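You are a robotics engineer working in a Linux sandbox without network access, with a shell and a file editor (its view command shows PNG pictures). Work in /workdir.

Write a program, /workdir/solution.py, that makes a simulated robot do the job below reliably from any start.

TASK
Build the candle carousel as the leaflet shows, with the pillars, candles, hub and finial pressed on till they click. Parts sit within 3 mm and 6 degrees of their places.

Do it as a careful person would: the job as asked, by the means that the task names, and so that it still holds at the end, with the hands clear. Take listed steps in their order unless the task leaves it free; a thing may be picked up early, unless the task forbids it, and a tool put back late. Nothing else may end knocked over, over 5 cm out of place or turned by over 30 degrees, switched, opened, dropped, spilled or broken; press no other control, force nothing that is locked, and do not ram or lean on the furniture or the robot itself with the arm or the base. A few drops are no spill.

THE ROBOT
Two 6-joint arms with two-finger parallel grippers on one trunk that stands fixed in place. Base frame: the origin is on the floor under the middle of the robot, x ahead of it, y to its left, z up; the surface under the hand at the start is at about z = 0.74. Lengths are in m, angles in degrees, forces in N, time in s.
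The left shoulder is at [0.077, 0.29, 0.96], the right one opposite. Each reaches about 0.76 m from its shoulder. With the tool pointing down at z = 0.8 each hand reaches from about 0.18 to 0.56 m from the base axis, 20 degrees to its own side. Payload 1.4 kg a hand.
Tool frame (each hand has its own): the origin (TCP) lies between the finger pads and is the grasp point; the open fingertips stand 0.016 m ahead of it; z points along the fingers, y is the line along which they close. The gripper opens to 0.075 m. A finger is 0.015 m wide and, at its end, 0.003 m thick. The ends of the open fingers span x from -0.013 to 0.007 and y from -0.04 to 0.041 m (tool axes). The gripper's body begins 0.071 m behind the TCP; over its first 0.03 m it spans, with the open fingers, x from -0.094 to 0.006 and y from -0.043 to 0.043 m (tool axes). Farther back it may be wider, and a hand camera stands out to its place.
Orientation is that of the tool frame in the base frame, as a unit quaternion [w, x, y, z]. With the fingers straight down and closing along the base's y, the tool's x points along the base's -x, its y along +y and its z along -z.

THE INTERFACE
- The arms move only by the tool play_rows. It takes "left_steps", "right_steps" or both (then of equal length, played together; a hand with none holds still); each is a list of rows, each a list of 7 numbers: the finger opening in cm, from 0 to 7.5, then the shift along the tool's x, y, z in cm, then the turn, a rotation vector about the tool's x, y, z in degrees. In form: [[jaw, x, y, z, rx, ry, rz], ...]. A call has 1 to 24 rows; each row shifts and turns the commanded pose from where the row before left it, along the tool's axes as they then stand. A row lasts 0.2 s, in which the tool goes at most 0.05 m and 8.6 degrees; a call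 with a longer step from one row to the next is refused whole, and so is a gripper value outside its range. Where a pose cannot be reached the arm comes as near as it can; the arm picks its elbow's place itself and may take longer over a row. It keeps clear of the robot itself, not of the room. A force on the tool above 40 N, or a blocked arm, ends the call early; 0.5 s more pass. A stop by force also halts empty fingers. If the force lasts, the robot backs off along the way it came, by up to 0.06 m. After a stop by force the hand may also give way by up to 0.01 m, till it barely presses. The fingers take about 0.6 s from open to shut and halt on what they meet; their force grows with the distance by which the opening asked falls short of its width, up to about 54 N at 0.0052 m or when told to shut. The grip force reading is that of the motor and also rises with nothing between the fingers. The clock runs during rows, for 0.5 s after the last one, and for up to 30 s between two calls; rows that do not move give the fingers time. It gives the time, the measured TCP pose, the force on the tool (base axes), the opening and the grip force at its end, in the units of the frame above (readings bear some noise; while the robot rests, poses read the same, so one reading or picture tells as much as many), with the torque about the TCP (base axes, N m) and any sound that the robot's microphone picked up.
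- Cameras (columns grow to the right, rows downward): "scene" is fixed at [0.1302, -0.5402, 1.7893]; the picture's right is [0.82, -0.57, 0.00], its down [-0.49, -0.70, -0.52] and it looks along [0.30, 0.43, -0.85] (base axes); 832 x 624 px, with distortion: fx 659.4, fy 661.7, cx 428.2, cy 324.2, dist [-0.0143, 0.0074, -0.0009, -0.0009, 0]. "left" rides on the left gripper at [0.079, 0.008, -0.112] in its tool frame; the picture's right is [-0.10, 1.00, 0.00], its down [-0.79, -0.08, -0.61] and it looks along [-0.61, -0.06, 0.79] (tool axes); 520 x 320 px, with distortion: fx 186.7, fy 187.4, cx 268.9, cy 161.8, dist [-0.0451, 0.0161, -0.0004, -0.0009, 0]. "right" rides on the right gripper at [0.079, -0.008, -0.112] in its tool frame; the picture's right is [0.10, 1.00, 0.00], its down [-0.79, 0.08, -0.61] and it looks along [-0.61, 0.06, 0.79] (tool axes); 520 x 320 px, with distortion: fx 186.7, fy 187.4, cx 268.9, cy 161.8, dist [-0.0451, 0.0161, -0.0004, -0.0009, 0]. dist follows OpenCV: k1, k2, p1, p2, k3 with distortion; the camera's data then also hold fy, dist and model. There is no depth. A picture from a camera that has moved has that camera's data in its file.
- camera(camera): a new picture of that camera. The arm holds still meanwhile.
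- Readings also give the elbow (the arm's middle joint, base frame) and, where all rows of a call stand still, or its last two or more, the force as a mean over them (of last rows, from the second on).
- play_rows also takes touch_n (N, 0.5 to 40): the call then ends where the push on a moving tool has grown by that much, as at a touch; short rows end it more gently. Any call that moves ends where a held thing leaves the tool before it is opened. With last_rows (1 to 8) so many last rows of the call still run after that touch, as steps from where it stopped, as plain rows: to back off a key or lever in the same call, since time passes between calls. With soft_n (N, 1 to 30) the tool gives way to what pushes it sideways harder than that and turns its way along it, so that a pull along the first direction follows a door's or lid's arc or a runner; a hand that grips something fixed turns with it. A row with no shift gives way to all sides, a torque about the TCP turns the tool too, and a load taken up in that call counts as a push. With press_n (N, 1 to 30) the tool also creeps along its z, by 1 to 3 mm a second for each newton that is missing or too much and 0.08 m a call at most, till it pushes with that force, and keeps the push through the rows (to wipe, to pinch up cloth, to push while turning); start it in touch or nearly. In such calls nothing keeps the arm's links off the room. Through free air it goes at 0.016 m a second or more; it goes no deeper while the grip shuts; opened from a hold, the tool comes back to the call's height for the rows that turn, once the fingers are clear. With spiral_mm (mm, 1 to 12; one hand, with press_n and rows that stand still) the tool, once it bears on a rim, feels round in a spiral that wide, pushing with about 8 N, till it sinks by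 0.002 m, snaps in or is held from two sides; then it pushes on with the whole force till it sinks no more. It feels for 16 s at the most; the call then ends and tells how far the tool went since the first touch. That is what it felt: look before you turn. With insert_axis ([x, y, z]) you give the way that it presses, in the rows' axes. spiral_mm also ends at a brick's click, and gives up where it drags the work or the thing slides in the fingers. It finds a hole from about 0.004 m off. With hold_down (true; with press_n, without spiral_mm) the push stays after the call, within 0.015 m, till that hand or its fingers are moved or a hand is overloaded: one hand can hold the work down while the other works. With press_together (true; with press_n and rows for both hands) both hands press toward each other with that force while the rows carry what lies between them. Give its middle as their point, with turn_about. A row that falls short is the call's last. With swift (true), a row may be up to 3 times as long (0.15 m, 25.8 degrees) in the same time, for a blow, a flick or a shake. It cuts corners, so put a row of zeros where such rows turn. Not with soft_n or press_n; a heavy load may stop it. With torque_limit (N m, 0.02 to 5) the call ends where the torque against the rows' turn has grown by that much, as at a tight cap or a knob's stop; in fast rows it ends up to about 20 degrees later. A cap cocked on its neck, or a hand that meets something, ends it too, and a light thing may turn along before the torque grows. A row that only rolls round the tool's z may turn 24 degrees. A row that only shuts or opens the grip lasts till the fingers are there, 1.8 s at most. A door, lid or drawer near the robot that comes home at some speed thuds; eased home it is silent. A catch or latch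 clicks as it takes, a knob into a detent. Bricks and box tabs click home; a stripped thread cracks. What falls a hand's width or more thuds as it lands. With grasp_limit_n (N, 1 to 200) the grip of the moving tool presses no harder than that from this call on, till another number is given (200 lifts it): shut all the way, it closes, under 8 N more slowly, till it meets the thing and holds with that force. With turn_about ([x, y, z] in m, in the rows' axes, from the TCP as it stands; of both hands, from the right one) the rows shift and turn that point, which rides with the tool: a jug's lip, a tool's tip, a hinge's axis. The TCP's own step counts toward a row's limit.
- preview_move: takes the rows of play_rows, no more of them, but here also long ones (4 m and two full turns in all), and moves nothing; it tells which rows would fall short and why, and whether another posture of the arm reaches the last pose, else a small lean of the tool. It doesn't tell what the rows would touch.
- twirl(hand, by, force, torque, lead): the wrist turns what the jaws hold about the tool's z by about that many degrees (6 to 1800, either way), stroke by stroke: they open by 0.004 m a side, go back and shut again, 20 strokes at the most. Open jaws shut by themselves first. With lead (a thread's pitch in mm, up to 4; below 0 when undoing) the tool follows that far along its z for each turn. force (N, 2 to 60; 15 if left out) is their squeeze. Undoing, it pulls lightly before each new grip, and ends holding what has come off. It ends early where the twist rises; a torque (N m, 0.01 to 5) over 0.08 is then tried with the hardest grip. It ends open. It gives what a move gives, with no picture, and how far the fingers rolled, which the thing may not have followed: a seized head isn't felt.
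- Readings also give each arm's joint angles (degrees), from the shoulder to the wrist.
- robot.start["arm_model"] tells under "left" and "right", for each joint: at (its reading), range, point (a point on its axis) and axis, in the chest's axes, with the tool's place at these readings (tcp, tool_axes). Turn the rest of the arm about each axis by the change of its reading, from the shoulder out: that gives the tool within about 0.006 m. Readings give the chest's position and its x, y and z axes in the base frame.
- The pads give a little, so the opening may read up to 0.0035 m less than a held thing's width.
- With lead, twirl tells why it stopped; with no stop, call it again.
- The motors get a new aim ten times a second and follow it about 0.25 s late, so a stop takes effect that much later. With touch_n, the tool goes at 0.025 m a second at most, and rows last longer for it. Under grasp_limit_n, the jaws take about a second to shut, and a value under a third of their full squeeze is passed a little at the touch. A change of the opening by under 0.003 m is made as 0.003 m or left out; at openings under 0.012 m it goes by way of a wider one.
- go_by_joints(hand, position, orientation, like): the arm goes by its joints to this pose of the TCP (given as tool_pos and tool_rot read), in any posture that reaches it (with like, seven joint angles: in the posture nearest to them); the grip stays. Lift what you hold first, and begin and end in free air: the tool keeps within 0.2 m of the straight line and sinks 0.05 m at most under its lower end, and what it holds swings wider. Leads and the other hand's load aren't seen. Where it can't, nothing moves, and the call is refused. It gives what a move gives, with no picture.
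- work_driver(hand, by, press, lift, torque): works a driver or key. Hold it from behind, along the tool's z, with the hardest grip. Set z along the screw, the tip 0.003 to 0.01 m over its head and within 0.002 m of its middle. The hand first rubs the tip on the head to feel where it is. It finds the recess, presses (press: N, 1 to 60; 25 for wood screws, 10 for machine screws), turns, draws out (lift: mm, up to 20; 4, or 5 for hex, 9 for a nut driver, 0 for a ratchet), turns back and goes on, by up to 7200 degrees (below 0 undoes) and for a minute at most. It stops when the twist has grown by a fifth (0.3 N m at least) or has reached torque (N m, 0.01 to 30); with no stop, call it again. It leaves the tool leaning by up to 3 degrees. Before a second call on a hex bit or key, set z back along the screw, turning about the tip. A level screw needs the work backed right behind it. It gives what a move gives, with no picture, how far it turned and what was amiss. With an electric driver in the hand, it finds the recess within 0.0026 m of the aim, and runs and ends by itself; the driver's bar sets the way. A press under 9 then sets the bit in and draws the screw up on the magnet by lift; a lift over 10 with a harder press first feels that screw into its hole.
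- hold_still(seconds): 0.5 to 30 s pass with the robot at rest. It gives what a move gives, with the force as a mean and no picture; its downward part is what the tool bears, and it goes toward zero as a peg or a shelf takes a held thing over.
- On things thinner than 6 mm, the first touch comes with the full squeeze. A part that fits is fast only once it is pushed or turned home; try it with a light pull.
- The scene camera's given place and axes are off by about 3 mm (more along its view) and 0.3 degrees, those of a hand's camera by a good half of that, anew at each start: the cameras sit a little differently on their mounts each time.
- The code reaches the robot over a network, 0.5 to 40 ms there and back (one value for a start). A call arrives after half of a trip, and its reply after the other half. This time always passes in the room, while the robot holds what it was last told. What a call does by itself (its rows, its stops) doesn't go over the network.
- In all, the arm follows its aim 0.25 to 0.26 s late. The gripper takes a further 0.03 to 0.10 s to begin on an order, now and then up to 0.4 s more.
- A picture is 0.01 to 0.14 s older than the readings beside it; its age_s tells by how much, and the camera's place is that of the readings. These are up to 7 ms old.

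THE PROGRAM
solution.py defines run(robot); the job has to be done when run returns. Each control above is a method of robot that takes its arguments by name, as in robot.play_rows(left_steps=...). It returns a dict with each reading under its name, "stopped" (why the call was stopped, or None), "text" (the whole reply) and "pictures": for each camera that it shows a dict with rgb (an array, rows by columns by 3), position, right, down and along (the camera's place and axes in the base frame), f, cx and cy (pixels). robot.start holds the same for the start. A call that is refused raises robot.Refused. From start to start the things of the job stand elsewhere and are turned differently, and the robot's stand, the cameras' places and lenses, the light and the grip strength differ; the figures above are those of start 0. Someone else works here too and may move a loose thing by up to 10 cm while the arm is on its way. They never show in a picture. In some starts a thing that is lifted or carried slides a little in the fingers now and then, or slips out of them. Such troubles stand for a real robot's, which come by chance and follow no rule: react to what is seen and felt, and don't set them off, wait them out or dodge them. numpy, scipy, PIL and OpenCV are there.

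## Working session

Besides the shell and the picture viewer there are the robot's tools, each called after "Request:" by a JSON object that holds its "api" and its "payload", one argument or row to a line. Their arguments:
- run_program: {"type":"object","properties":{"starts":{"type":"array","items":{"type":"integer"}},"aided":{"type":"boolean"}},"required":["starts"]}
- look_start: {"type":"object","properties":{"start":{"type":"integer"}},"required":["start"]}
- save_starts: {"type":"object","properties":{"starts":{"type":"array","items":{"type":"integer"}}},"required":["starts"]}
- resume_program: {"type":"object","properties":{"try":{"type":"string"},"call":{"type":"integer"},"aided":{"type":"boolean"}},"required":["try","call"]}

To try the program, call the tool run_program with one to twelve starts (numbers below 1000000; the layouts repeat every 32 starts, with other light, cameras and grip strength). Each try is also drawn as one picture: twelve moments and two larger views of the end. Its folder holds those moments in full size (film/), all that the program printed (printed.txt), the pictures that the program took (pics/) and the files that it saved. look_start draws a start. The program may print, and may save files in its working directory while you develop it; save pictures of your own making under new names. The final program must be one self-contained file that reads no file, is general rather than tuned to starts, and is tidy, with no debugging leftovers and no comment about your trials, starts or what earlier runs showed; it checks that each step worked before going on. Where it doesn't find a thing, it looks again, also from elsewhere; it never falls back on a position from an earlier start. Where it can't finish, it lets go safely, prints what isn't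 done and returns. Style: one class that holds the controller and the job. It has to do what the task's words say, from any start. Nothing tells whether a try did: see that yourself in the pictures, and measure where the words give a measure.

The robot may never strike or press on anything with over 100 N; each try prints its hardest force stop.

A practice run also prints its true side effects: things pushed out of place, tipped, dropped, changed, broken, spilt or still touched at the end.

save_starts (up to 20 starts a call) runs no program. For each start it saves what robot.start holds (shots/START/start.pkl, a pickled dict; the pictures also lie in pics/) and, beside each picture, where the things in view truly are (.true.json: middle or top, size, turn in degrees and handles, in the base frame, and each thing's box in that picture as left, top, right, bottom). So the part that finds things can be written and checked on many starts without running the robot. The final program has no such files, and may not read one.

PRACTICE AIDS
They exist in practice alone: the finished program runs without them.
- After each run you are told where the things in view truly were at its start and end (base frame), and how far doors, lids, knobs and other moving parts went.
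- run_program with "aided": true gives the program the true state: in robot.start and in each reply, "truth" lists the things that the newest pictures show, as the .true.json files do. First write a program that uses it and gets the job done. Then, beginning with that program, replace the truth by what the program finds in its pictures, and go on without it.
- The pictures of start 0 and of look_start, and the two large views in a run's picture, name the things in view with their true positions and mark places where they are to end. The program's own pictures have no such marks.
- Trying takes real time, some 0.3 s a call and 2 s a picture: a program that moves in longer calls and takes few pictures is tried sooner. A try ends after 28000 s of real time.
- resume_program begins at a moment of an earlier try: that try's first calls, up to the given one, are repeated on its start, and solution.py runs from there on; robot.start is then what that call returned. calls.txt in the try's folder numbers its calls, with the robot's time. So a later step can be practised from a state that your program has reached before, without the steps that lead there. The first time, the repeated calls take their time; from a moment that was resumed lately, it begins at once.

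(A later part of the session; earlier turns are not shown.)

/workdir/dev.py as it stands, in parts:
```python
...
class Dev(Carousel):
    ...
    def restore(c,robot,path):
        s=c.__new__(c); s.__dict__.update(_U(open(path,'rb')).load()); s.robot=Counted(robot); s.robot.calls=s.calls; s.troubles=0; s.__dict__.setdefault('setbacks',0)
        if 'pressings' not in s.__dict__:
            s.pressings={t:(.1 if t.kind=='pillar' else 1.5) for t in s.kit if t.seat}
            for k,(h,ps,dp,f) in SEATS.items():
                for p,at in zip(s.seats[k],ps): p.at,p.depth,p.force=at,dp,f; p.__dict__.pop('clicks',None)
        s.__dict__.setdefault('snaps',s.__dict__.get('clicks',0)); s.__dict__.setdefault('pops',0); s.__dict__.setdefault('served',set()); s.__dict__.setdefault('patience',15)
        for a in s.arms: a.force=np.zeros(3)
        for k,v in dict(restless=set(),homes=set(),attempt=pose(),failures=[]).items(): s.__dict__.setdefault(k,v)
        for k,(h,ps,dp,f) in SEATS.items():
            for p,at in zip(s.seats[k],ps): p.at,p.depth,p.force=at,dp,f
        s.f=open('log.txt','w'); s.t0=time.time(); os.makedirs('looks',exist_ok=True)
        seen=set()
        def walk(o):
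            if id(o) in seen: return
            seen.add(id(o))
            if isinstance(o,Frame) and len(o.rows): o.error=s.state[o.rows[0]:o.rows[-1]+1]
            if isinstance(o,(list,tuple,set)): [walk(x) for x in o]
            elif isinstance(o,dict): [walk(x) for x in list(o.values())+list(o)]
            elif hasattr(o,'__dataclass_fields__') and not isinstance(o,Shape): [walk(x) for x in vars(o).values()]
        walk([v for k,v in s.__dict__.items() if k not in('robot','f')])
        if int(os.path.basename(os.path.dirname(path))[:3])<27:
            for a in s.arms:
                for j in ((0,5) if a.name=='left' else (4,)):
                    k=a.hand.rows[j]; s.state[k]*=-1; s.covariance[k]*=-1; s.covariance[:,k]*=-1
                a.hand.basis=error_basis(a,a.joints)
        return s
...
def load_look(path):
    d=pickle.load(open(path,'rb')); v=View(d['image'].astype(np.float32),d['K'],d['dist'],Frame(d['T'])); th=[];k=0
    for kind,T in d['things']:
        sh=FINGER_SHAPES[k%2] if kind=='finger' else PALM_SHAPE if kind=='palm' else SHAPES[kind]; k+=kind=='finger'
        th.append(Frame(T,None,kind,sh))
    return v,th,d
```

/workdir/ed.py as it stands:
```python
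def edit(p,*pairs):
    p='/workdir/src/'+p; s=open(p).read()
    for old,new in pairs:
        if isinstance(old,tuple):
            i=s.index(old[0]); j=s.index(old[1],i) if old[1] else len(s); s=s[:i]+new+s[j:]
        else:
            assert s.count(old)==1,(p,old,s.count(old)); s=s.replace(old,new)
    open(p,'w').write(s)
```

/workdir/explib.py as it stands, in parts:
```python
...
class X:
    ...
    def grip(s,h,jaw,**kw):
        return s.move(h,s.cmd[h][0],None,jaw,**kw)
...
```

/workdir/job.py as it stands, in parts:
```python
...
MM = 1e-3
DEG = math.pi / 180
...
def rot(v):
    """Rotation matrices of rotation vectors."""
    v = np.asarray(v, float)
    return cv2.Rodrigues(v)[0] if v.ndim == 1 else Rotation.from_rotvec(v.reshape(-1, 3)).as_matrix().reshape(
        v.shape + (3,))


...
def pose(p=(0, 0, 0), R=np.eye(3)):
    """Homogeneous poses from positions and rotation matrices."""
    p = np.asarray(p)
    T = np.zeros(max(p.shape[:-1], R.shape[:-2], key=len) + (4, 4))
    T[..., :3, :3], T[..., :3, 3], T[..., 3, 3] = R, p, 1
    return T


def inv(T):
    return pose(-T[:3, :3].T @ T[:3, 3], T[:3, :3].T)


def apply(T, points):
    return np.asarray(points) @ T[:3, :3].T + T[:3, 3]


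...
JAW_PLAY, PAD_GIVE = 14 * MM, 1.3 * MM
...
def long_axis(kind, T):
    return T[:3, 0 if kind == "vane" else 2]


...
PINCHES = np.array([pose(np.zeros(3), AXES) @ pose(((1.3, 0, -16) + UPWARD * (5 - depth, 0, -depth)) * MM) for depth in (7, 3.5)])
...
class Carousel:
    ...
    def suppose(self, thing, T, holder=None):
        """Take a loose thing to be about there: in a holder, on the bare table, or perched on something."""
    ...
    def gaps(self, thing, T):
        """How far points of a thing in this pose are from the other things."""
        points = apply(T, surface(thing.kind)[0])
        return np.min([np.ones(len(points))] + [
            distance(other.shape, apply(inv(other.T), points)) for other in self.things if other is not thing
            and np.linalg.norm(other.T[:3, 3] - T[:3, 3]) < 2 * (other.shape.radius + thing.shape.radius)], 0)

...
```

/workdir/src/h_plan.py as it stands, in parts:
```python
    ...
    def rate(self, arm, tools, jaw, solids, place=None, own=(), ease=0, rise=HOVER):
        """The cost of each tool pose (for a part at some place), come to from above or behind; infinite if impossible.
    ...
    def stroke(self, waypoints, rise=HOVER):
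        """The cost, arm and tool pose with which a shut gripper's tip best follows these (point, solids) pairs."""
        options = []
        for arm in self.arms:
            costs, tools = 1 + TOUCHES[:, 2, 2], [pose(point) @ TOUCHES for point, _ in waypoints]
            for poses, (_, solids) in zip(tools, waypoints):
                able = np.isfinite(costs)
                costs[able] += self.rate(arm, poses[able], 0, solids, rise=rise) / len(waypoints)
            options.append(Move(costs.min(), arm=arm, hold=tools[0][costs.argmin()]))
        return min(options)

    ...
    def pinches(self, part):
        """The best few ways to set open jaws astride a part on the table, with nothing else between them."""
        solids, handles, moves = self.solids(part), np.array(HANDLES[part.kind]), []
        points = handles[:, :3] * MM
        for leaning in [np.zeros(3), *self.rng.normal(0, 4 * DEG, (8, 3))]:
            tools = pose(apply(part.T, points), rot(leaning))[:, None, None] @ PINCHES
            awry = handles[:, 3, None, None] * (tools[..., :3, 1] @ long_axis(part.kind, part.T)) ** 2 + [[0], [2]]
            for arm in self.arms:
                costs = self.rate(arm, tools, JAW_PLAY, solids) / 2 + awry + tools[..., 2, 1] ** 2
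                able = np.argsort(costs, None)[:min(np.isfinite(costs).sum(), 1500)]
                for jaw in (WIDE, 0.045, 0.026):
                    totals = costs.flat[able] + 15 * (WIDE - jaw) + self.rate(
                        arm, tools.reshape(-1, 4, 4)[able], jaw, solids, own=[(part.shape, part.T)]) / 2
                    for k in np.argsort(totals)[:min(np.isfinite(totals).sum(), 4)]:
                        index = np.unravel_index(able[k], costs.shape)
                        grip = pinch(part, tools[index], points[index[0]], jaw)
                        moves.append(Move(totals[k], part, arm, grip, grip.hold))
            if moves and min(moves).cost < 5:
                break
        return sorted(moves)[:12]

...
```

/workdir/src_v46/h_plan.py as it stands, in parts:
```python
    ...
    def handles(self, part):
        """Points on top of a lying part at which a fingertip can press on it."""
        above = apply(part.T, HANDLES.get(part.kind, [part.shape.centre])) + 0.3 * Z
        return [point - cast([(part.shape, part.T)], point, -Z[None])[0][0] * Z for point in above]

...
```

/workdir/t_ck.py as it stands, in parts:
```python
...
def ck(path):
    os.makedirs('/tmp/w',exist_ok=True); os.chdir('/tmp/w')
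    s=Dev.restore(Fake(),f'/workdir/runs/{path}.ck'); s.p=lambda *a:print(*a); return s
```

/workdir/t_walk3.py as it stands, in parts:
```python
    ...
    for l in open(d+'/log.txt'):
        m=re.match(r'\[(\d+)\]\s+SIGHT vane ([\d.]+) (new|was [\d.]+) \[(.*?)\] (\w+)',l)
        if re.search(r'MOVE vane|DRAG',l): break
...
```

```bash
cd /workdir; export OMP_NUM_THREADS=1; cat > /tmp/e.py <<'E'
import sys; sys.path.insert(0,'/workdir')
from ed import edit
edit('h_plan.py',(('        for leaning in [np.zeros(3)','            for arm in self.arms:\n                costs = self.rate(arm, tools, JAW_PLAY'),
'''        for count, aside in enumerate((0, 5, -5, 0, 6, -6, 0, 4, -4, 0, 0)):
            leaning = rot(self.rng.normal(0, 4 * DEG, 3) * (count > 2))
            tools = pose(apply(part.T, points), leaning)[:, None, None] @ PINCHES @ pose(aside * MM * Y)
            along, edgewise = (tools[..., :3, 1] @ axis for axis in (long_axis(part.kind, part.T), part.T[:3, 2]))
            awry = handles[:, 3, None, None] * along ** 2 + abs(aside) / 10
            awry[:, 1] += 1.5 + 8 * edgewise[:, 1] ** 2 * (part.kind == "vane") * (handles[:, :1] < 40)
'''))
E
python3 /tmp/e.py; python3 build.py; ls runs/052_start73/*.ck | tail -22 | head -12; cat > /tmp/a.py <<'E'
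import sys; sys.path.insert(0,'/workdir')
from t_ck import *
s=ck('052_start73/c663')
v,th,d=load_look('/workdir/runs/052_start73/looks/195.pkl')
T=[t for t in th if t.kind=='vane' and np.linalg.norm(t.T[:2,3]-(0.577,0.354))<0.02][0].T
part=[t for t in s.kit if t.kind=='vane' and np.linalg.norm(t.T[:2,3]-(0.577,0.354))<0.03][0]
s.things.append(part); s.setbacks=0; s.failures=[]
for dx in (0,-1,-2):
    s.suppose(part,pose((dx*MM,0,0))@T); print('gap',s.gaps(part,part.T).min()/MM)
    t=time.time(); ms=s.pinches(part); print(time.time()-t)
    for m in ms[:5]:
        loc=apply(inv(m.hold),m.grip.point)/MM
        print(round(m.cost,1),m.arm.name,m.grip.point/MM,m.grip.opening,'z',m.hold[:3,2].round(2),'y',m.hold[:3,1].round(2),'pt',loc)
E
python3 /tmp/a.py
```

```text
runs/052_start73/c437.ck
runs/052_start73/c467.ck
runs/052_start73/c499.ck
runs/052_start73/c530.ck
runs/052_start73/c554.ck
runs/052_start73/c565.ck
runs/052_start73/c611.ck
runs/052_start73/c614.ck
runs/052_start73/c643.ck
runs/052_start73/c646.ck
runs/052_start73/c649.ck
runs/052_start73/c66.ck
gap 0.1092570400532955
1.6605744361877441
2.9 left [7.  0.  5.4] 0.026 z [ 0.4  0.6 -0.7] y [0.  0.8 0.7] pt [-1.9 -5.   9.3]
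3.0 left [22.   0.   5.4] 0.026 z [ 0.4  0.6 -0.7] y [0.  0.8 0.7] pt [-1.9 -5.   9.3]
6.0 left [22.   0.   5.4] 0.045 z [ 0.7  0.6 -0.4] y [-0.7  0.7 -0. ] pt [-0.4 -0.  13.2]
6.4 left [22.   0.   5.4] 0.045 z [ 0.6  0.6 -0.6] y [-0.7  0.7 -0. ] pt [-0.6  0.  12.9]
6.5 left [22.   0.   5.4] 0.075 z [ 0.4  0.7 -0.6] y [-0.9  0.4 -0.1] pt [-0.8  0.  12.7]
gap -0.8899928010823455
1.541874647140503
3.0 left [7.  0.  5.4] 0.026 z [ 0.4  0.6 -0.7] y [0.  0.8 0.7] pt [-1.9 -5.   9.3]
6.3 left [22.   0.   5.4] 0.045 z [ 0.6  0.6 -0.6] y [-0.7  0.7 -0. ] pt [-0.6  0.  12.9]
6.5 left [22.   0.   5.4] 0.075 z [ 0.4  0.7 -0.6] y [-0.9  0.4 -0.1] pt [-0.8  0.  12.7]
6.6 left [22.   0.   5.4] 0.026 z [ 0.4  0.7 -0.6] y [-0.7  0.7  0.3] pt [-0.8  0.  12.7]
6.7 left [22.   0.   5.4] 0.075 z [ 0.3  0.7 -0.6] y [-0.9  0.2 -0.2] pt [-0.8  0.  12.7]
gap -1.8892426422179864
8.989319801330566
6.0 left [22.   0.   5.4] 0.075 z [ 0.2  0.7 -0.7] y [-1.   0.1 -0.2] pt [-1.6  4.   9.1]
6.1 left [22.   0.   5.4] 0.075 z [ 0.3  0.7 -0.6] y [-0.9  0.3 -0.1] pt [-0.8  0.  12.7]
6.3 left [22.   0.   5.4] 0.075 z [ 0.3  0.7 -0.6] y [-0.9  0.3 -0.2] pt [-0.8  0.  12.7]
6.4 left [22.   0.   5.4] 0.075 z [ 0.2  0.8 -0.6] y [-1.   0.2 -0.1] pt [-0.8 -0.  12.7]
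6.4 left [22.   0.   5.4] 0.075 z [ 0.4  0.7 -0.6] y [-0.9  0.4 -0.1] pt [-0.8  4.  12.7]
```

```bash
cd /workdir; cat solution.py
sed -i "s/        for a in s.arms: a.force=np.zeros(3)/        for a in s.arms: a.force=np.zeros(3)\n        s.__dict__.setdefault('casts',dict.fromkeys(('scene','left','right'),np.array([115.,130,106])))/" dev.py
```

```text
import sys; sys.path.insert(0,'/workdir')
import os
os.environ['OMP_NUM_THREADS']=os.environ['OPENBLAS_NUM_THREADS']='1'
from dev import *
import traceback
RESUME={}
def run(robot):
    ck=RESUME.get(int(os.getcwd().split('start')[-1]))
    if ck: s=Dev.restore(robot,'/workdir/runs/'+ck); s.survey=lambda:None; s.patience=40
    else: s=Dev(robot)
    s.verbose=False; import job; job.print=lambda *a: None if a[0]=='Setback:' else print(*a)
    try: s.run()
    except Halt as h: print('HALT',h)
    except Exception: s.p(traceback.format_exc()); print(traceback.format_exc()[-300:])
    print('real %.0fs robot %.0fs clicks %d'%(time.time()-s.t0,s.t,s.snaps-s.pops))
```

Request:
{"api": "run_program", "payload": {
  "starts": [73,41,80,19,21,25,27,30,69,85,89,91],
  "aided": true
}}

```text
start 73: the program ran to its end; ended at 1371 s after 851 calls; force stops 0; side effects: none; picture: runs/053_start73/film.png
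truly, at the start (base frame, m): carousel base middle [0.514, 0.035, 0.756], turned -95.0 degrees; turntable middle [0.413, -0.467, 0.838], turned -63.0 degrees; fir tree middle [0.568, -0.164, 0.771], turned 24.0 degrees; fir tree middle [0.304, -0.32, 0.751], turned 176.0 degrees; fir tree middle [0.614, -0.175, 0.771], turned -170.0 degrees; three-armed yoke middle [0.629, -0.374, 0.752], turned -6.0 degrees; vane middle [0.451, 0.411, 0.767], turned -3.0 degrees; vane middle [0.448, 0.336, 0.767], turned -3.0 degrees; vane middle [0.355, 0.273, 0.747], turned 110.0 degrees; vane middle [0.648, 0.465, 0.747], turned 17.0 degrees; vane middle [0.484, 0.543, 0.747], turned -63.0 degrees; vane middle [0.655, 0.249, 0.747], turned -157.0 degrees; pillar middle [0.457, -0.153, 0.825], turned -98.0 degrees; candle middle [0.403, -0.146, 0.783], turned -98.0 degrees; pillar middle [0.45, -0.205, 0.825], turned -98.0 degrees; candle middle [0.396, -0.198, 0.783], turned -98.0 degrees
truly, at the end (base frame, m): carousel base middle [0.514, 0.035, 0.756], turned -95.0 degrees; turntable middle [0.513, 0.034, 0.845], turned 85.0 degrees; fir tree middle [0.494, 0.007, 0.801], turned 4.0 degrees; fir tree middle [0.499, 0.066, 0.802], turned -122.0 degrees; three-armed yoke middle [0.505, 0.051, 0.901], turned 25.0 degrees; vane middle [0.559, 0.088, 0.962], turned 50.0 degrees; vane middle [0.583, 0.021, 0.962], turned -10.0 degrees; vane middle [0.443, 0.045, 0.962], turned 170.0 degrees; vane middle [0.8, 0.496, 0.747], turned -167.0 degrees; vane middle [0.468, -0.021, 0.961], turned -130.0 degrees; vane middle [0.538, -0.033, 0.961], turned -70.0 degrees; pillar middle [0.586, 0.028, 0.823], turned -23.0 degrees; candle middle [0.555, -0.054, 0.797], turned -57.0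 degrees; pillar middle [0.483, 0.101, 0.823], turned -93.0 degrees; candle middle [0.57, 0.115, 0.797], turned -118.0 degrees; pillar middle [0.471, -0.025, 0.823], turned -63.0 degrees
Not done: 1 x vane not built in, 1 x finial not built in
real 2448s robot 1371s clicks 7

start 41: the program ran to its end; ended at 1535 s after 957 calls; force stops 1, the hardest at 40 N; side effects: none; picture: runs/053_start41/film.png
truly, at the start (base frame, m): carousel base middle [0.514, 0.035, 0.756], turned -95.0 degrees; turntable middle [0.413, -0.467, 0.838], turned -63.0 degrees; fir tree middle [0.568, -0.164, 0.771], turned 24.0 degrees; fir tree middle [0.304, -0.32, 0.751], turned 176.0 degrees; fir tree middle [0.614, -0.175, 0.771], turned -170.0 degrees; three-armed yoke middle [0.629, -0.374, 0.752], turned -6.0 degrees; vane middle [0.451, 0.411, 0.767], turned -3.0 degrees; vane middle [0.448, 0.336, 0.767], turned -3.0 degrees; vane middle [0.352, 0.272, 0.747], turned 108.0 degrees; vane middle [0.648, 0.468, 0.747], turned 14.0 degrees; vane middle [0.484, 0.543, 0.747], turned -63.0 degrees; vane middle [0.656, 0.246, 0.747], turned -159.0 degrees; pillar middle [0.457, -0.153, 0.825], turned -98.0 degrees; candle middle [0.403, -0.146, 0.783], turned -98.0 degrees; pillar middle [0.45, -0.205, 0.825], turned -98.0 degrees; candle middle [0.396, -0.198, 0.783], turned -98.0 degrees
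truly, at the end (base frame, m): carousel base middle [0.514, 0.034, 0.756], turned -96.0 degrees; turntable middle [0.514, 0.033, 0.844], turned 89.0 degrees; fir tree middle [0.498, 0.064, 0.802], turned -121.0 degrees; fir tree middle [0.497, 0.004, 0.801], turned -177.0 degrees; three-armed yoke middle [0.506, 0.051, 0.901], turned 24.0 degrees; vane middle [0.56, 0.086, 0.962], turned 49.0 degrees; vane middle [0.583, 0.019, 0.962], turned -11.0 degrees; vane middle [0.444, 0.046, 0.961], turned 169.0 degrees; vane middle [0.801, 0.492, 0.747], turned -170.0 degrees; vane middle [0.467, -0.021, 0.961], turned -131.0 degrees; vane middle [0.537, -0.034, 0.961], turned -71.0 degrees; pillar middle [0.587, 0.026, 0.823], turned -23.0 degrees; candle middle [0.417, 0.044, 0.797], turned -78.0 degrees; pillar middle [0.485, 0.1, 0.823], turned -105.0 degrees; candle middle [0.572, 0.113, 0.797], turned -119.0 degrees; pillar middle [0.472, -0.025, 0.823], turned -69.0 degrees
Not done: 1 x vane not built in, 1 x finial not built in
real 2487s robot 1535s clicks 7

start 80: the simulator could not run this start; take another

start 19: the program ran to its end; ended at 1435 s after 869 calls; force stops 1, the hardest at 40 N; side effects: none; picture: runs/053_start19/film.png
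truly, at the start (base frame, m): carousel base middle [0.559, -0.004, 0.756], turned -96.0 degrees; turntable middle [0.443, -0.436, 0.844], turned -126.0 degrees; fir tree middle [0.365, -0.119, 0.771], turned -95.0 degrees; fir tree middle [0.321, -0.035, 0.771], turned -122.0 degrees; fir tree middle [0.577, -0.16, 0.771], turned -178.0 degrees; three-armed yoke middle [0.646, -0.403, 0.752], turned -105.0 degrees; vane middle [0.44, 0.365, 0.767], turned 0.0 degrees; vane middle [0.444, 0.251, 0.755], turned 82.0 degrees; vane middle [0.316, 0.194, 0.747], turned -87.0 degrees; vane middle [0.455, 0.485, 0.747], turned 136.0 degrees; vane middle [0.698, 0.357, 0.747], turned 14.0 degrees; vane middle [0.63, 0.208, 0.747], turned -151.0 degrees; pillar middle [0.475, -0.176, 0.825], turned -87.0 degrees; candle middle [0.42, -0.179, 0.783], turned -87.0 degrees; pillar middle [0.478, -0.228, 0.825], turned -87.0 degrees; candle middle [0.423, -0.231, 0.783], turned -87.0 degrees
truly, at the end (base frame, m): carousel base middle [0.56, -0.004, 0.756], turned -96.0 degrees; turntable middle [0.559, -0.004, 0.844], turned 39.0 degrees; fir tree middle [0.581, -0.03, 0.802], turned 122.0 degrees; fir tree middle [0.572, 0.028, 0.801], turned 37.0 degrees; fir tree middle [0.526, -0.009, 0.801], turned -120.0 degrees; three-armed yoke middle [0.577, -0.005, 0.901], turned -96.0 degrees; vane middle [0.601, 0.054, 0.962], turned 54.0 degrees; vane middle [0.489, 0.003, 0.962], turned 174.0 degrees; vane middle [0.589, -0.068, 0.962], turned -66.0 degrees; vane middle [0.518, -0.061, 0.962], turned -126.0 degrees; vane middle [0.53, 0.061, 0.962], turned 114.0 degrees; vane middle [0.63, -0.011, 0.962], turned -6.0 degrees; pillar middle [0.632, -0.011, 0.823], turned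 -13.0 degrees; candle middle [0.599, -0.093, 0.797], turned -68.0 degrees; pillar middle [0.53, 0.063, 0.823], turned -103.0 degrees; candle middle [0.617, 0.076, 0.797], turned -99.0 degrees
All parts are built in.
real 2563s robot 1435s clicks 8

start 21: the program ran to its end; ended at 798 s after 412 calls; force stops 0; side effects: none; picture: runs/053_start21/film.png
truly, at the start (base frame, m): carousel base middle [0.378, 0.0, 0.756], turned -90.0 degrees; turntable middle [0.246, -0.523, 0.838], turned 24.0 degrees; fir tree middle [0.195, -0.278, 0.759], turned 72.0 degrees; fir tree middle [0.189, -0.378, 0.751], turned 86.0 degrees; fir tree middle [0.261, -0.331, 0.763], turned -77.0 degrees; three-armed yoke middle [0.547, -0.331, 0.752], turned 71.0 degrees; vane middle [0.398, 0.523, 0.747], turned 134.0 degrees; vane middle [0.307, 0.284, 0.767], turned -5.0 degrees; vane middle [0.301, 0.209, 0.767], turned -5.0 degrees; vane middle [0.527, 0.357, 0.747], turned -68.0 degrees; vane middle [0.574, 0.073, 0.747], turned -118.0 degrees; vane middle [0.19, 0.241, 0.747], turned -96.0 degrees; pillar middle [0.341, -0.168, 0.825], turned -85.0 degrees; candle middle [0.286, -0.172, 0.783], turned -85.0 degrees; pillar middle [0.345, -0.22, 0.825], turned -85.0 degrees; candle middle [0.29, -0.224, 0.783], turned -85.0 degrees
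truly, at the end (base frame, m): carousel base middle [0.378, 0.0, 0.756], turned -90.0 degrees; turntable middle [0.377, 0.003, 0.845], turned -42.0 degrees; fir tree middle [0.188, -0.277, 0.756], turned 54.0 degrees; fir tree middle [0.367, 0.034, 0.8], turned -74.0 degrees; fir tree middle [0.411, -0.005, 0.802], turned 133.0 degrees; three-armed yoke middle [0.547, -0.331, 0.752], turned 71.0 degrees; vane middle [0.307, 0.284, 0.767], turned -5.0 degrees; vane middle [0.301, 0.209, 0.767], turned -5.0 degrees; vane middle [0.527, 0.357, 0.747], turned -68.0 degrees; vane middle [0.411, -0.414, 0.747], turned -125.0 degrees; vane middle [0.19, 0.241, 0.747], turned -96.0 degrees; pillar middle [0.341, -0.168, 0.825], turned -85.0 degrees; candle middle [0.286, -0.172, 0.783], turned -85.0 degrees; pillar middle [0.345, -0.219, 0.825], turned -85.0 degrees; candle middle [0.29, -0.224, 0.783], turned -85.0 degrees; pillar middle [0.349, -0.271, 0.825], turned -85.0 degrees
Not done: 1 x tree not built in, 3 x pillar not built in, 3 x candle not built in, 1 x yoke not built in, 1 x hub not built in, 6 x vane not built in, 1 x finial not built in
real 1186s robot 798s clicks 0

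start 25: the program ran to its end; ended at 1255 s after 845 calls; force stops 0; side effects: none; picture: runs/053_start25/film.png
truly, at the start (base frame, m): carousel base middle [0.51, 0.092, 0.756], turned -89.0 degrees; turntable middle [0.458, -0.414, 0.83], turned -10.0 degrees; fir tree middle [0.532, -0.088, 0.771], turned 162.0 degrees; fir tree middle [0.318, -0.219, 0.771], turned -29.0 degrees; fir tree middle [0.326, -0.263, 0.771], turned 180.0 degrees; three-armed yoke middle [0.721, -0.209, 0.752], turned 114.0 degrees; vane middle [0.523, 0.601, 0.747], turned 103.0 degrees; vane middle [0.448, 0.373, 0.767], turned -2.0 degrees; vane middle [0.445, 0.298, 0.767], turned -2.0 degrees; vane middle [0.732, 0.456, 0.747], turned 22.0 degrees; vane middle [0.648, 0.221, 0.747], turned -80.0 degrees; vane middle [0.637, 0.342, 0.747], turned -27.0 degrees; pillar middle [0.446, -0.065, 0.825], turned -88.0 degrees; candle middle [0.391, -0.067, 0.783], turned -88.0 degrees; pillar middle [0.448, -0.117, 0.825], turned -88.0 degrees; candle middle [0.393, -0.118, 0.783], turned -88.0 degrees
truly, at the end (base frame, m): carousel base middle [0.511, 0.092, 0.756], turned -89.0 degrees; turntable middle [0.511, 0.092, 0.844], turned -104.0 degrees; fir tree middle [0.535, 0.117, 0.802], turned -73.0 degrees; fir tree middle [0.478, 0.101, 0.801], turned -166.0 degrees; three-armed yoke middle [0.502, 0.077, 0.901], turned 151.0 degrees; vane middle [0.557, 0.039, 0.962], turned -49.0 degrees; vane middle [0.441, 0.079, 0.962], turned -169.0 degrees; vane middle [0.465, 0.146, 0.962], turned 131.0 degrees; vane middle [0.874, 0.52, 0.747], turned -148.0 degrees; vane middle [0.58, 0.106, 0.962], turned 11.0 degrees; vane middle [0.488, 0.025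, 0.962], turned -109.0 degrees; pillar middle [0.584, 0.094, 0.823], turned -117.0 degrees; candle middle [0.562, 0.008, 0.797], turned -61.0 degrees; pillar middle [0.476, 0.028, 0.823], turned -36.0 degrees; candle middle [0.413, 0.09, 0.797], turned -61.0 degrees; candle middle [0.558, 0.178, 0.797], turned -92.0 degrees
Not done: 1 x vane not built in, 1 x finial not built in
real 2286s robot 1255s clicks 7

start 27: the program ran to its end; ended at 1416 s after 828 calls; force stops 0; side effects: none; picture: runs/053_start27/film.png
truly, at the start (base frame, m): carousel base middle [0.437, 0.013, 0.756], turned -85.0 degrees; turntable middle [0.219, -0.403, 0.83], turned -27.0 degrees; fir tree middle [0.264, 0.047, 0.771], turned 109.0 degrees; fir tree middle [0.218, 0.008, 0.771], turned -33.0 degrees; fir tree middle [0.226, -0.23, 0.771], turned -49.0 degrees; three-armed yoke middle [0.536, -0.278, 0.752], turned -31.0 degrees; vane middle [0.348, 0.349, 0.767], turned -1.0 degrees; vane middle [0.346, 0.274, 0.767], turned -1.0 degrees; vane middle [0.344, 0.199, 0.767], turned -1.0 degrees; vane middle [0.605, 0.233, 0.747], turned 41.0 degrees; vane middle [0.219, 0.313, 0.747], turned 114.0 degrees; vane middle [0.459, 0.495, 0.747], turned -174.0 degrees; pillar middle [0.373, -0.178, 0.825], turned -90.0 degrees; candle middle [0.318, -0.178, 0.783], turned -90.0 degrees; pillar middle [0.373, -0.23, 0.825], turned -90.0 degrees; candle middle [0.318, -0.23, 0.783], turned -90.0 degrees
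truly, at the end (base frame, m): carousel base middle [0.437, 0.013, 0.756], turned -85.0 degrees; turntable middle [0.437, 0.014, 0.844], turned -123.0 degrees; fir tree middle [0.435, -0.021, 0.802], turned 85.0 degrees; fir tree middle [0.408, 0.032, 0.802], turned 173.0 degrees; fir tree middle [0.467, 0.029, 0.801], turned -62.0 degrees; three-armed yoke middle [0.427, 0.028, 0.901], turned 35.0 degrees; vane middle [0.386, 0.062, 0.962], turned 137.0 degrees; vane middle [0.505, 0.034, 0.961], turned 17.0 degrees; vane middle [0.489, -0.035, 0.962], turned -43.0 degrees; vane middle [0.453, 0.083, 0.961], turned 77.0 degrees; vane middle [0.422, -0.056, 0.962], turned -103.0 degrees; vane middle [0.37, -0.007, 0.962], turned -163.0 degrees; pillar middle [0.51, 0.02, 0.823], turned -115.0 degrees; candle middle [0.494, -0.066, 0.797], turned -74.0 degrees; pillar middle [0.395, 0.073, 0.823], turned -75.0 degrees; candle middle [0.34, 0.004, 0.797], turned -39.0 degrees
All parts are built in.
real 2469s robot 1416s clicks 8

start 30: the program ran to its end; ended at 1732 s after 974 calls; force stops 0; side effects: none; picture: runs/053_start30/film.png
truly, at the start (base frame, m): carousel base middle [0.55, -0.003, 0.756], turned -88.0 degrees; turntable middle [0.404, -0.506, 0.838], turned 38.0 degrees; fir tree middle [0.369, -0.144, 0.771], turned -71.0 degrees; fir tree middle [0.62, -0.203, 0.771], turned 158.0 degrees; fir tree middle [0.313, -0.269, 0.771], turned 166.0 degrees; three-armed yoke middle [0.664, -0.361, 0.752], turned 18.0 degrees; vane middle [0.462, 0.386, 0.752], turned -28.0 degrees; vane middle [0.44, 0.29, 0.767], turned 0.0 degrees; vane middle [0.44, 0.215, 0.767], turned 0.0 degrees; vane middle [0.76, 0.288, 0.747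], turned -13.0 degrees; vane middle [0.59, 0.29, 0.767], turned 0.0 degrees; vane middle [0.613, 0.19, 0.747], turned -69.0 degrees; pillar middle [0.516, -0.186, 0.825], turned -92.0 degrees; candle middle [0.461, -0.185, 0.783], turned -92.0 degrees; pillar middle [0.515, -0.238, 0.825], turned -92.0 degrees; candle middle [0.46, -0.237, 0.783], turned -92.0 degrees
truly, at the end (base frame, m): carousel base middle [0.551, -0.003, 0.756], turned -88.0 degrees; turntable middle [0.551, -0.003, 0.844], turned 39.0 degrees; fir tree middle [0.517, -0.008, 0.802], turned -138.0 degrees; fir tree middle [0.572, -0.029, 0.802], turned 167.0 degrees; fir tree middle [0.563, 0.029, 0.801], turned 104.0 degrees; three-armed yoke middle [0.541, 0.014, 0.901], turned 32.0 degrees; vane middle [0.483, 0.017, 0.962], turned 164.0 degrees; vane middle [0.619, -0.021, 0.962], turned -16.0 degrees; vane middle [0.569, -0.071, 0.962], turned -76.0 degrees; vane middle [0.533, 0.066, 0.961], turned 104.0 degrees; vane middle [0.5, -0.052, 0.962], turned -136.0 degrees; vane middle [0.602, 0.047, 0.961], turned 44.0 degrees; pillar middle [0.624, 0.0, 0.823], turned -120.0 degrees; candle middle [0.597, 0.084, 0.797], turned -115.0 degrees; pillar middle [0.512, 0.06, 0.823], turned -110.0 degrees; candle middle [0.602, -0.086, 0.797], turned -39.0 degrees
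All parts are built in.
real 2838s robot 1732s clicks 8

start 69: the program ran to its end; ended at 1387 s after 905 calls; force stops 0; side effects: none; picture: runs/053_start69/film.png
truly, at the start (base frame, m): carousel base middle [0.455, -0.012, 0.756], turned -86.0 degrees; turntable middle [0.364, -0.455, 0.83], turned -136.0 degrees; fir tree middle [0.227, 0.08, 0.771], turned 156.0 degrees; fir tree middle [0.432, -0.332, 0.771], turned 83.0 degrees; fir tree middle [0.448, -0.412, 0.771], turned -9.0 degrees; three-armed yoke middle [0.575, -0.266, 0.752], turned 85.0 degrees; vane middle [0.35, 0.402, 0.751], turned 79.0 degrees; vane middle [0.248, 0.428, 0.754], turned -80.0 degrees; vane middle [0.34, 0.215, 0.767], turned 0.0 degrees; vane middle [0.593, 0.361, 0.747], turned -86.0 degrees; vane middle [0.49, 0.29, 0.767], turned 0.0 degrees; vane middle [0.54, 0.182, 0.747], turned 4.0 degrees; pillar middle [0.352, -0.186, 0.825], turned -91.0 degrees; candle middle [0.297, -0.185, 0.783], turned -91.0 degrees; pillar middle [0.351, -0.238, 0.825], turned -91.0 degrees; candle middle [0.296, -0.237, 0.783], turned -91.0 degrees
truly, at the end (base frame, m): carousel base middle [0.455, -0.012, 0.756], turned -87.0 degrees; turntable middle [0.455, -0.012, 0.844], turned 116.0 degrees; fir tree middle [0.427, 0.007, 0.801], turned 28.0 degrees; fir tree middle [0.485, 0.003, 0.802], turned -16.0 degrees; fir tree middle [0.453, -0.046, 0.802], turned 39.0 degrees; three-armed yoke middle [0.446, -0.028, 0.901], turned 153.0 degrees; vane middle [0.493, 0.048, 0.962], turned 57.0 degrees; vane middle [0.384, -0.008, 0.962], turned 177.0 degrees; vane middle [0.422, 0.051, 0.962], turned 117.0 degrees; vane middle [0.487, -0.075,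 0.962], turned -63.0 degrees; vane middle [0.526, -0.015, 0.962], turned -3.0 degrees; vane middle [0.416, -0.071, 0.962], turned -123.0 degrees; pillar middle [0.528, -0.008, 0.823], turned -113.0 degrees; candle middle [0.499, 0.075, 0.797], turned -77.0 degrees; pillar middle [0.422, -0.077, 0.823], turned 93.0 degrees; candle middle [0.357, -0.017, 0.797], turned 92.0 degrees
All parts are built in.
real 2416s robot 1388s clicks 8

start 85: the program ran to its end; ended at 1525 s after 880 calls; force stops 0; side effects: none; picture: runs/053_start85/film.png
truly, at the start (base frame, m): carousel base middle [0.378, 0.0, 0.756], turned -90.0 degrees; turntable middle [0.246, -0.523, 0.838], turned 24.0 degrees; fir tree middle [0.195, -0.278, 0.759], turned 72.0 degrees; fir tree middle [0.189, -0.378, 0.751], turned 86.0 degrees; fir tree middle [0.261, -0.331, 0.763], turned -77.0 degrees; three-armed yoke middle [0.547, -0.331, 0.752], turned 71.0 degrees; vane middle [0.4, 0.524, 0.747], turned 136.0 degrees; vane middle [0.307, 0.284, 0.767], turned -5.0 degrees; vane middle [0.301, 0.209, 0.767], turned -5.0 degrees; vane middle [0.527, 0.357, 0.747], turned -68.0 degrees; vane middle [0.574, 0.073, 0.747], turned -118.0 degrees; vane middle [0.19, 0.241, 0.747], turned -96.0 degrees; pillar middle [0.341, -0.168, 0.825], turned -85.0 degrees; candle middle [0.286, -0.172, 0.783], turned -85.0 degrees; pillar middle [0.345, -0.22, 0.825], turned -85.0 degrees; candle middle [0.29, -0.224, 0.783], turned -85.0 degrees
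truly, at the end (base frame, m): carousel base middle [0.378, 0.0, 0.756], turned -90.0 degrees; turntable middle [0.377, 0.0, 0.844], turned 25.0 degrees; fir tree middle [0.397, 0.028, 0.802], turned 23.0 degrees; fir tree middle [0.392, -0.031, 0.802], turned -151.0 degrees; fir tree middle [0.344, 0.002, 0.801], turned 14.0 degrees; three-armed yoke middle [0.369, -0.016, 0.901], turned 150.0 degrees; vane middle [0.307, -0.006, 0.961], turned -175.0 degrees; vane middle [0.448, 0.006, 0.962], turned 5.0 degrees; vane middle [0.408, 0.064, 0.962], turned 65.0 degrees; vane middle [0.348, -0.064, 0.962], turned -115.0 degrees; vane middle [0.337, 0.058, 0.962], turned 125.0 degrees; vane middle [0.418, -0.058, 0.962], turned -55.0 degrees; pillar middle [0.342, 0.063, 0.823], turned -82.0 degrees; candle middle [0.427, 0.085, 0.797], turned -76.0 degrees; pillar middle [0.451, 0.0, 0.823], turned -154.0 degrees; candle middle [0.28, 0.0, 0.797], turned 79.0 degrees
All parts are built in.
real 2594s robot 1525s clicks 8

start 89: the program ran to its end; ended at 1341 s after 747 calls; force stops 0; side effects: none; picture: runs/053_start89/film.png
truly, at the start (base frame, m): carousel base middle [0.51, 0.092, 0.756], turned -89.0 degrees; turntable middle [0.458, -0.414, 0.83], turned -10.0 degrees; fir tree middle [0.532, -0.088, 0.771], turned 162.0 degrees; fir tree middle [0.318, -0.219, 0.771], turned -29.0 degrees; fir tree middle [0.326, -0.263, 0.771], turned 180.0 degrees; three-armed yoke middle [0.721, -0.209, 0.752], turned 114.0 degrees; vane middle [0.523, 0.601, 0.747], turned 103.0 degrees; vane middle [0.448, 0.373, 0.767], turned -2.0 degrees; vane middle [0.445, 0.298, 0.767], turned -2.0 degrees; vane middle [0.732, 0.456, 0.747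], turned 22.0 degrees; vane middle [0.648, 0.221, 0.747], turned -81.0 degrees; vane middle [0.637, 0.342, 0.747], turned -27.0 degrees; pillar middle [0.446, -0.065, 0.825], turned -88.0 degrees; candle middle [0.391, -0.067, 0.783], turned -88.0 degrees; pillar middle [0.448, -0.117, 0.825], turned -88.0 degrees; candle middle [0.393, -0.118, 0.783], turned -88.0 degrees
truly, at the end (base frame, m): carousel base middle [0.511, 0.093, 0.756], turned -89.0 degrees; turntable middle [0.512, 0.093, 0.844], turned -170.0 degrees; fir tree middle [0.544, 0.081, 0.801], turned 179.0 degrees; fir tree middle [0.485, 0.071, 0.802], turned -56.0 degrees; three-armed yoke middle [0.503, 0.077, 0.901], turned 151.0 degrees; vane middle [0.558, 0.148, 0.961], turned 50.0 degrees; vane middle [0.488, 0.16, 0.961], turned 110.0 degrees; vane middle [0.443, 0.106, 0.962], turned 170.0 degrees; vane middle [0.883, 0.494, 0.747], turned -169.0 degrees; vane middle [0.537, 0.027, 0.962], turned -70.0 degrees; vane middle [0.583, 0.082, 0.961], turned -10.0 degrees; pillar middle [0.584, 0.094, 0.823], turned -112.0 degrees; candle middle [0.559, 0.178, 0.797], turned -101.0 degrees; pillar middle [0.475, 0.029, 0.823], turned -37.0 degrees; candle middle [0.413, 0.092, 0.797], turned -62.0 degrees; pillar middle [0.474, 0.156, 0.823], turned -83.0 degrees
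Not done: 1 x vane not built in, 1 x finial not built in
real 2425s robot 1341s clicks 7

start 91: the simulator could not run this start; take another
```

```bash
cd /workdir; for r in runs/053_start{25,89,73,41}; do echo $r; grep -E 'SIGHT vane.*False|MOVE vane.*to table|STEP turn' $r/log.txt | sed 's/  */ /g; s/\[ /[/g' | awk '{k=$0; sub(/False.*/,"",k); sub(/grip.*/,"",k); print k}' | head -24 | cut -c1-100 | tr '\n' ';' | sed 's/SIGHT vane//g; s/was //g'; echo; done; for r in runs/0{43,45,47,48,49,50}_start{25,57,9}; do [ -d $r ] && { echo $r; grep -E 'SIGHT vane.*False' $r/log.txt | sed 's/  */ /g; s/\[ /[/g' | grep -E '\[(7|8|9)[0-9][0-9]\.' | awk '{k=$0; sub(/False.*/,"",k); print k}' | head -12 | tr '\n' ';' | sed 's/SIGHT vane//g; s/was //g'; echo; }; done
```

```text
runs/053_start25
[0]  1.30 new [684.4 433.1 751.7] ;[0]  1.25 new [590.2 361.7 752.8] ;[0]  1.22 new [534.9 547.6 752.8] ;[0]  1.20 new [638.6 269.2 752.1] ;[15]  1.28 0.02 [726.1 376.3 752.1] ;[15]  1.25 0.04 [575. 292.7 752.9] ;[15]  1.20 0.04 [574.1 239.9 752.4] ;[21]  1.20 0.06 [545.8 214.2 766.4] ;[21]  0.78 0.00 [580.3 265.9 751.2] ;[25]  1.14 0.15 [585.8 249. 751.6] ;[25]  0.98 0.52 [550. 214.5 753.8] ;[31]  1.12 0.01 [793.5 350.8 752. ] ;[37]  1.14 0.08 [811.9 351.8 753.6] ;[62] STEP turntable;[921] MOVE vane left cost 11.1 from [550.5 212.7 752.1] to table [466.7 526.5 752.3] ;[1015] MOVE vane left cost 14.4 from [814.1 351.6 751.7] to table [466.7 526.5 752.3] ;[1037]  1.27 new [851.8 361. 755.6] ;[1037]  1.31 0.09 [886. 380.8 751.6] ;[1037]  1.32 new [892.8 386.7 751.8] ;[1037]  1.31 0.55 [896.5 390.6 752.9] ;[1037]  1.29 new [902.2 396.4 752. ] ;[1037]  1.31 0.55 [905.8 400.7 751.6] ;[1037]  1.32 new [910. 406.9 752.5] ;[1037]  1.32 0.47 [913. 411.4 752.8] ;
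runs/053_start89
[0]  1.27 new [589.8 358.9 752.5] ;[0]  1.26 new [638. 265.6 752.5] ;[0]  1.23 new [683.4 429.8 751.9] ;[0]  1.19 new [535.1 544.2 753.2] ;[16]  1.29 0.04 [730.4 368.8 753.2] ;[16]  1.24 0.02 [569.2 232.5 752.2] ;[16]  1.22 0.03 [574.9 283.6 752.7] ;[22]  1.28 0.09 [580.2 257.5 752.3] ;[22]  1.27 0.08 [551.3 212.9 751.8] ;[22]  1.17 0.05 [752.2 355.5 753.6] ;[43]  1.23 0.09 [588.3 238.3 753.2] ;[43]  1.19 0.01 [848.7 355.5 751. ] ;[69] STEP turntable;[69]  1.30 0.00 [929.3 442.8 751.4] ;[69]  1.31 0.11 [933.6 479.4 751.4] ;[94]  1.31 0.03 [905.9 555.9 752.4] ;[109]  1.26 0.22 [840.3 586.2 753.8] ;[109]  1.30 0.41 [843.2 599.4 752.3] ;[109]  1.32 0.09 [806.9 605.2 752.3] ;[147]  1.29 0.01 [692.4 540.3 753.1] ;[164]  0.80 0.15 [679.1 468.4 750.9] ;[164]  1.23 0.05 [685.4 426.2 753.1] ;[164] MOVE vane left cost 6.5 from [685.5 426.2 753.3] to table [378.6 521.8 752.3] ;[185]  0.78 0.05 [716.4 376. 751.5] ;
runs/053_start73
[0]  1.25 new [700.9 274.1 751.9] ;[0]  1.23 new [597.6 451.9 752.2] ;[0]  1.13 new [456.8 591.8 752.3] ;[18]  1.22 0.03 [647.2 336.6 751.7] ;[18]  1.14 0.04 [643.8 383.5 752. ] ;[18]  1.03 new [374.4 227.3 753.2] ;[24]  1.24 0.22 [621. 347.6 752.5] ;[24]  1.05 0.14 [666.2 367.5 753. ] ;[36]  1.28 0.00 [727.3 356.8 751.8] ;[43]  1.20 0.04 [757.2 361.8 751.4] ;[43]  1.09 new [571.1 355.8 757.2] ;[51]  0.98 0.12 [789.7 372.2 754. ] ;[68] STEP turntable;[68]  1.27 0.01 [841. 437.5 752.7] ;[68]  1.27 0.06 [850.4 475.7 751.8] ;[95]  1.26 0.08 [848.2 513.3 751.7] ;[675]  0.73 0.58 [455.1 594.8 752.5] ;[851] MOVE vane left cost 10.1 from [457.3 592.1 751.4] to table [337. 50. 752.3] ;[946]  1.21 new [846.3 513.6 752.6] ;[950] MOVE vane left cost 8.3 from [574.3 353.8 751.9] to table [370.8 513. 752.3] ;[964]  1.21 0.76 [574.5 357.4 754.4] ;[983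]  1.01 new [846.7 510.6 752.5] ;[986]  0.92 new [473.7 584.3 752.1] ;[986]  1.05 0.02 [489.3 573.9 752.9] ;
runs/053_start41
[0]  1.30 new [598. 452.3 752.8] ;[0]  1.30 new [704.6 263.9 752.5] ;[0]  1.24 new [459.4 586.7 752.4] ;[0]  1.22 new [368.9 221.2 752.2] ;[18]  1.25 0.03 [643. 379.7 753.1] ;[18]  1.08 0.03 [650.9 325.5 752.9] ;[18]  1.08 0.20 [377.4 223.8 751.9] ;[28]  1.02 0.36 [608. 347.4 752.7] ;[36]  1.30 0.01 [721.4 352.9 751.8] ;[36]  0.95 0.00 [568.3 354.1 770.2] ;[41]  1.24 0.05 [744. 354.5 753.2] ;[63]  1.08 0.07 [824.6 394.1 753.7] ;[67] STEP turntable;[67]  1.30 0.07 [838.8 424.1 752.9] ;[67]  1.25 0.08 [850.6 459.5 751.9] ;[94]  1.31 0.07 [851. 501.2 751.9] ;[1031] MOVE vane left cost 10.2 from [460.1 587.9 751. ] to table [341.7 50. 752.3] ;[1065]  1.21 0.05 [385.4 57.7 752.3] ;[1065] MOVE vane right cost 6.5 from [385.4 57.7 752.4] to table [487.3 -437.9 752.3] ;[1103]  1.16 0.16 [393.5 61.7 749.7] ;[1136] MOVE vane left cost 8.4 from [576.5 350.1 751.7] to table [374.9 513. 752.3] ;[1181]  1.18 0.82 [576.3 359.8 762.9] ;[1181]  1.04 new [396.2 69.7 751.3] ;[1259]  1.12 0.83 [400.5 72.5 752.3] ;
runs/043_start9
[0]  1.27 new [717.2 257. 752.3] ;[32]  1.28 0.06 [712. 349.4 752.6] ;[38]  1.18 0.05 [740.1 347.6 753.2] ;[51]  0.85 0.00 [802.8 360.2 751.5] ;[61]  1.30 0.03 [836.8 393.2 752.8] ;[79]  1.28 0.02 [866.9 475. 752.2] ;[100]  1.08 0.13 [827. 554.1 754.4] ;[122]  1.31 0.01 [738.8 604.6 752.5] ;[286]  1.29 0.00 [772.2 600.1 752. ] ;[299]  1.30 0.03 [705.1 600.6 752. ] ;[392]  1.25 0.01 [797.3 360.9 752.3] ;[406]  0.92 0.36 [834.5 398.9 751. ] ;
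runs/045_start9
[0]  1.27 new [717.2 257. 752.3] ;[32]  1.00 0.07 [715.4 348.3 752.6] ;[37]  1.24 0.07 [739.5 346.5 753. ] ;[60]  1.28 0.00 [835.2 391. 752.2] ;[60]  1.29 0.07 [855.4 423.1 752.6] ;[76]  1.27 0.09 [865.9 456.9 751.5] ;[85]  1.26 0.03 [865. 472.6 751.4] ;
runs/047_start9
[0]  1.27 new [717.2 257. 752.3] ;[37]  1.22 0.02 [738.6 345.9 751.2] ;[59]  1.28 0.01 [822.9 378.6 752.3] ;
runs/048_start57

runs/049_start25
[14]  1.28 0.03 [721.8 379.4 752.5] ;[22]  1.04 0.07 [756.6 356.3 752. ] ;[31]  1.18 new [796.1 348.5 752.5] ;[62]  1.24 new [914.6 416.2 751. ] ;[62]  1.24 0.08 [930.4 449.9 751.4] ;[87]  1.32 0.03 [920.7 536.8 751.5] ;[87]  1.31 0.11 [899.1 567.7 751.9] ;[113]  1.31 0.04 [830.7 606.5 752. ] ;[129]  1.26 0.06 [753.9 592.6 753. ] ;[129]  1.31 0.03 [722. 579.4 751.7] ;[961]  1.26 0.01 [780.7 348. 752. ] ;[961]  1.26 new [781.5 347.2 750.1] ;
runs/050_start25
[13]  1.27 0.03 [719.6 381.5 751.7] ;[19]  1.19 0.17 [738.8 364.4 752.8] ;[34]  1.17 0.03 [807. 350.9 751.8] ;[90]  1.27 0.45 [820.4 351.9 751.7] ;grep: runs/048_start57/log.txt: No such file or directory
```

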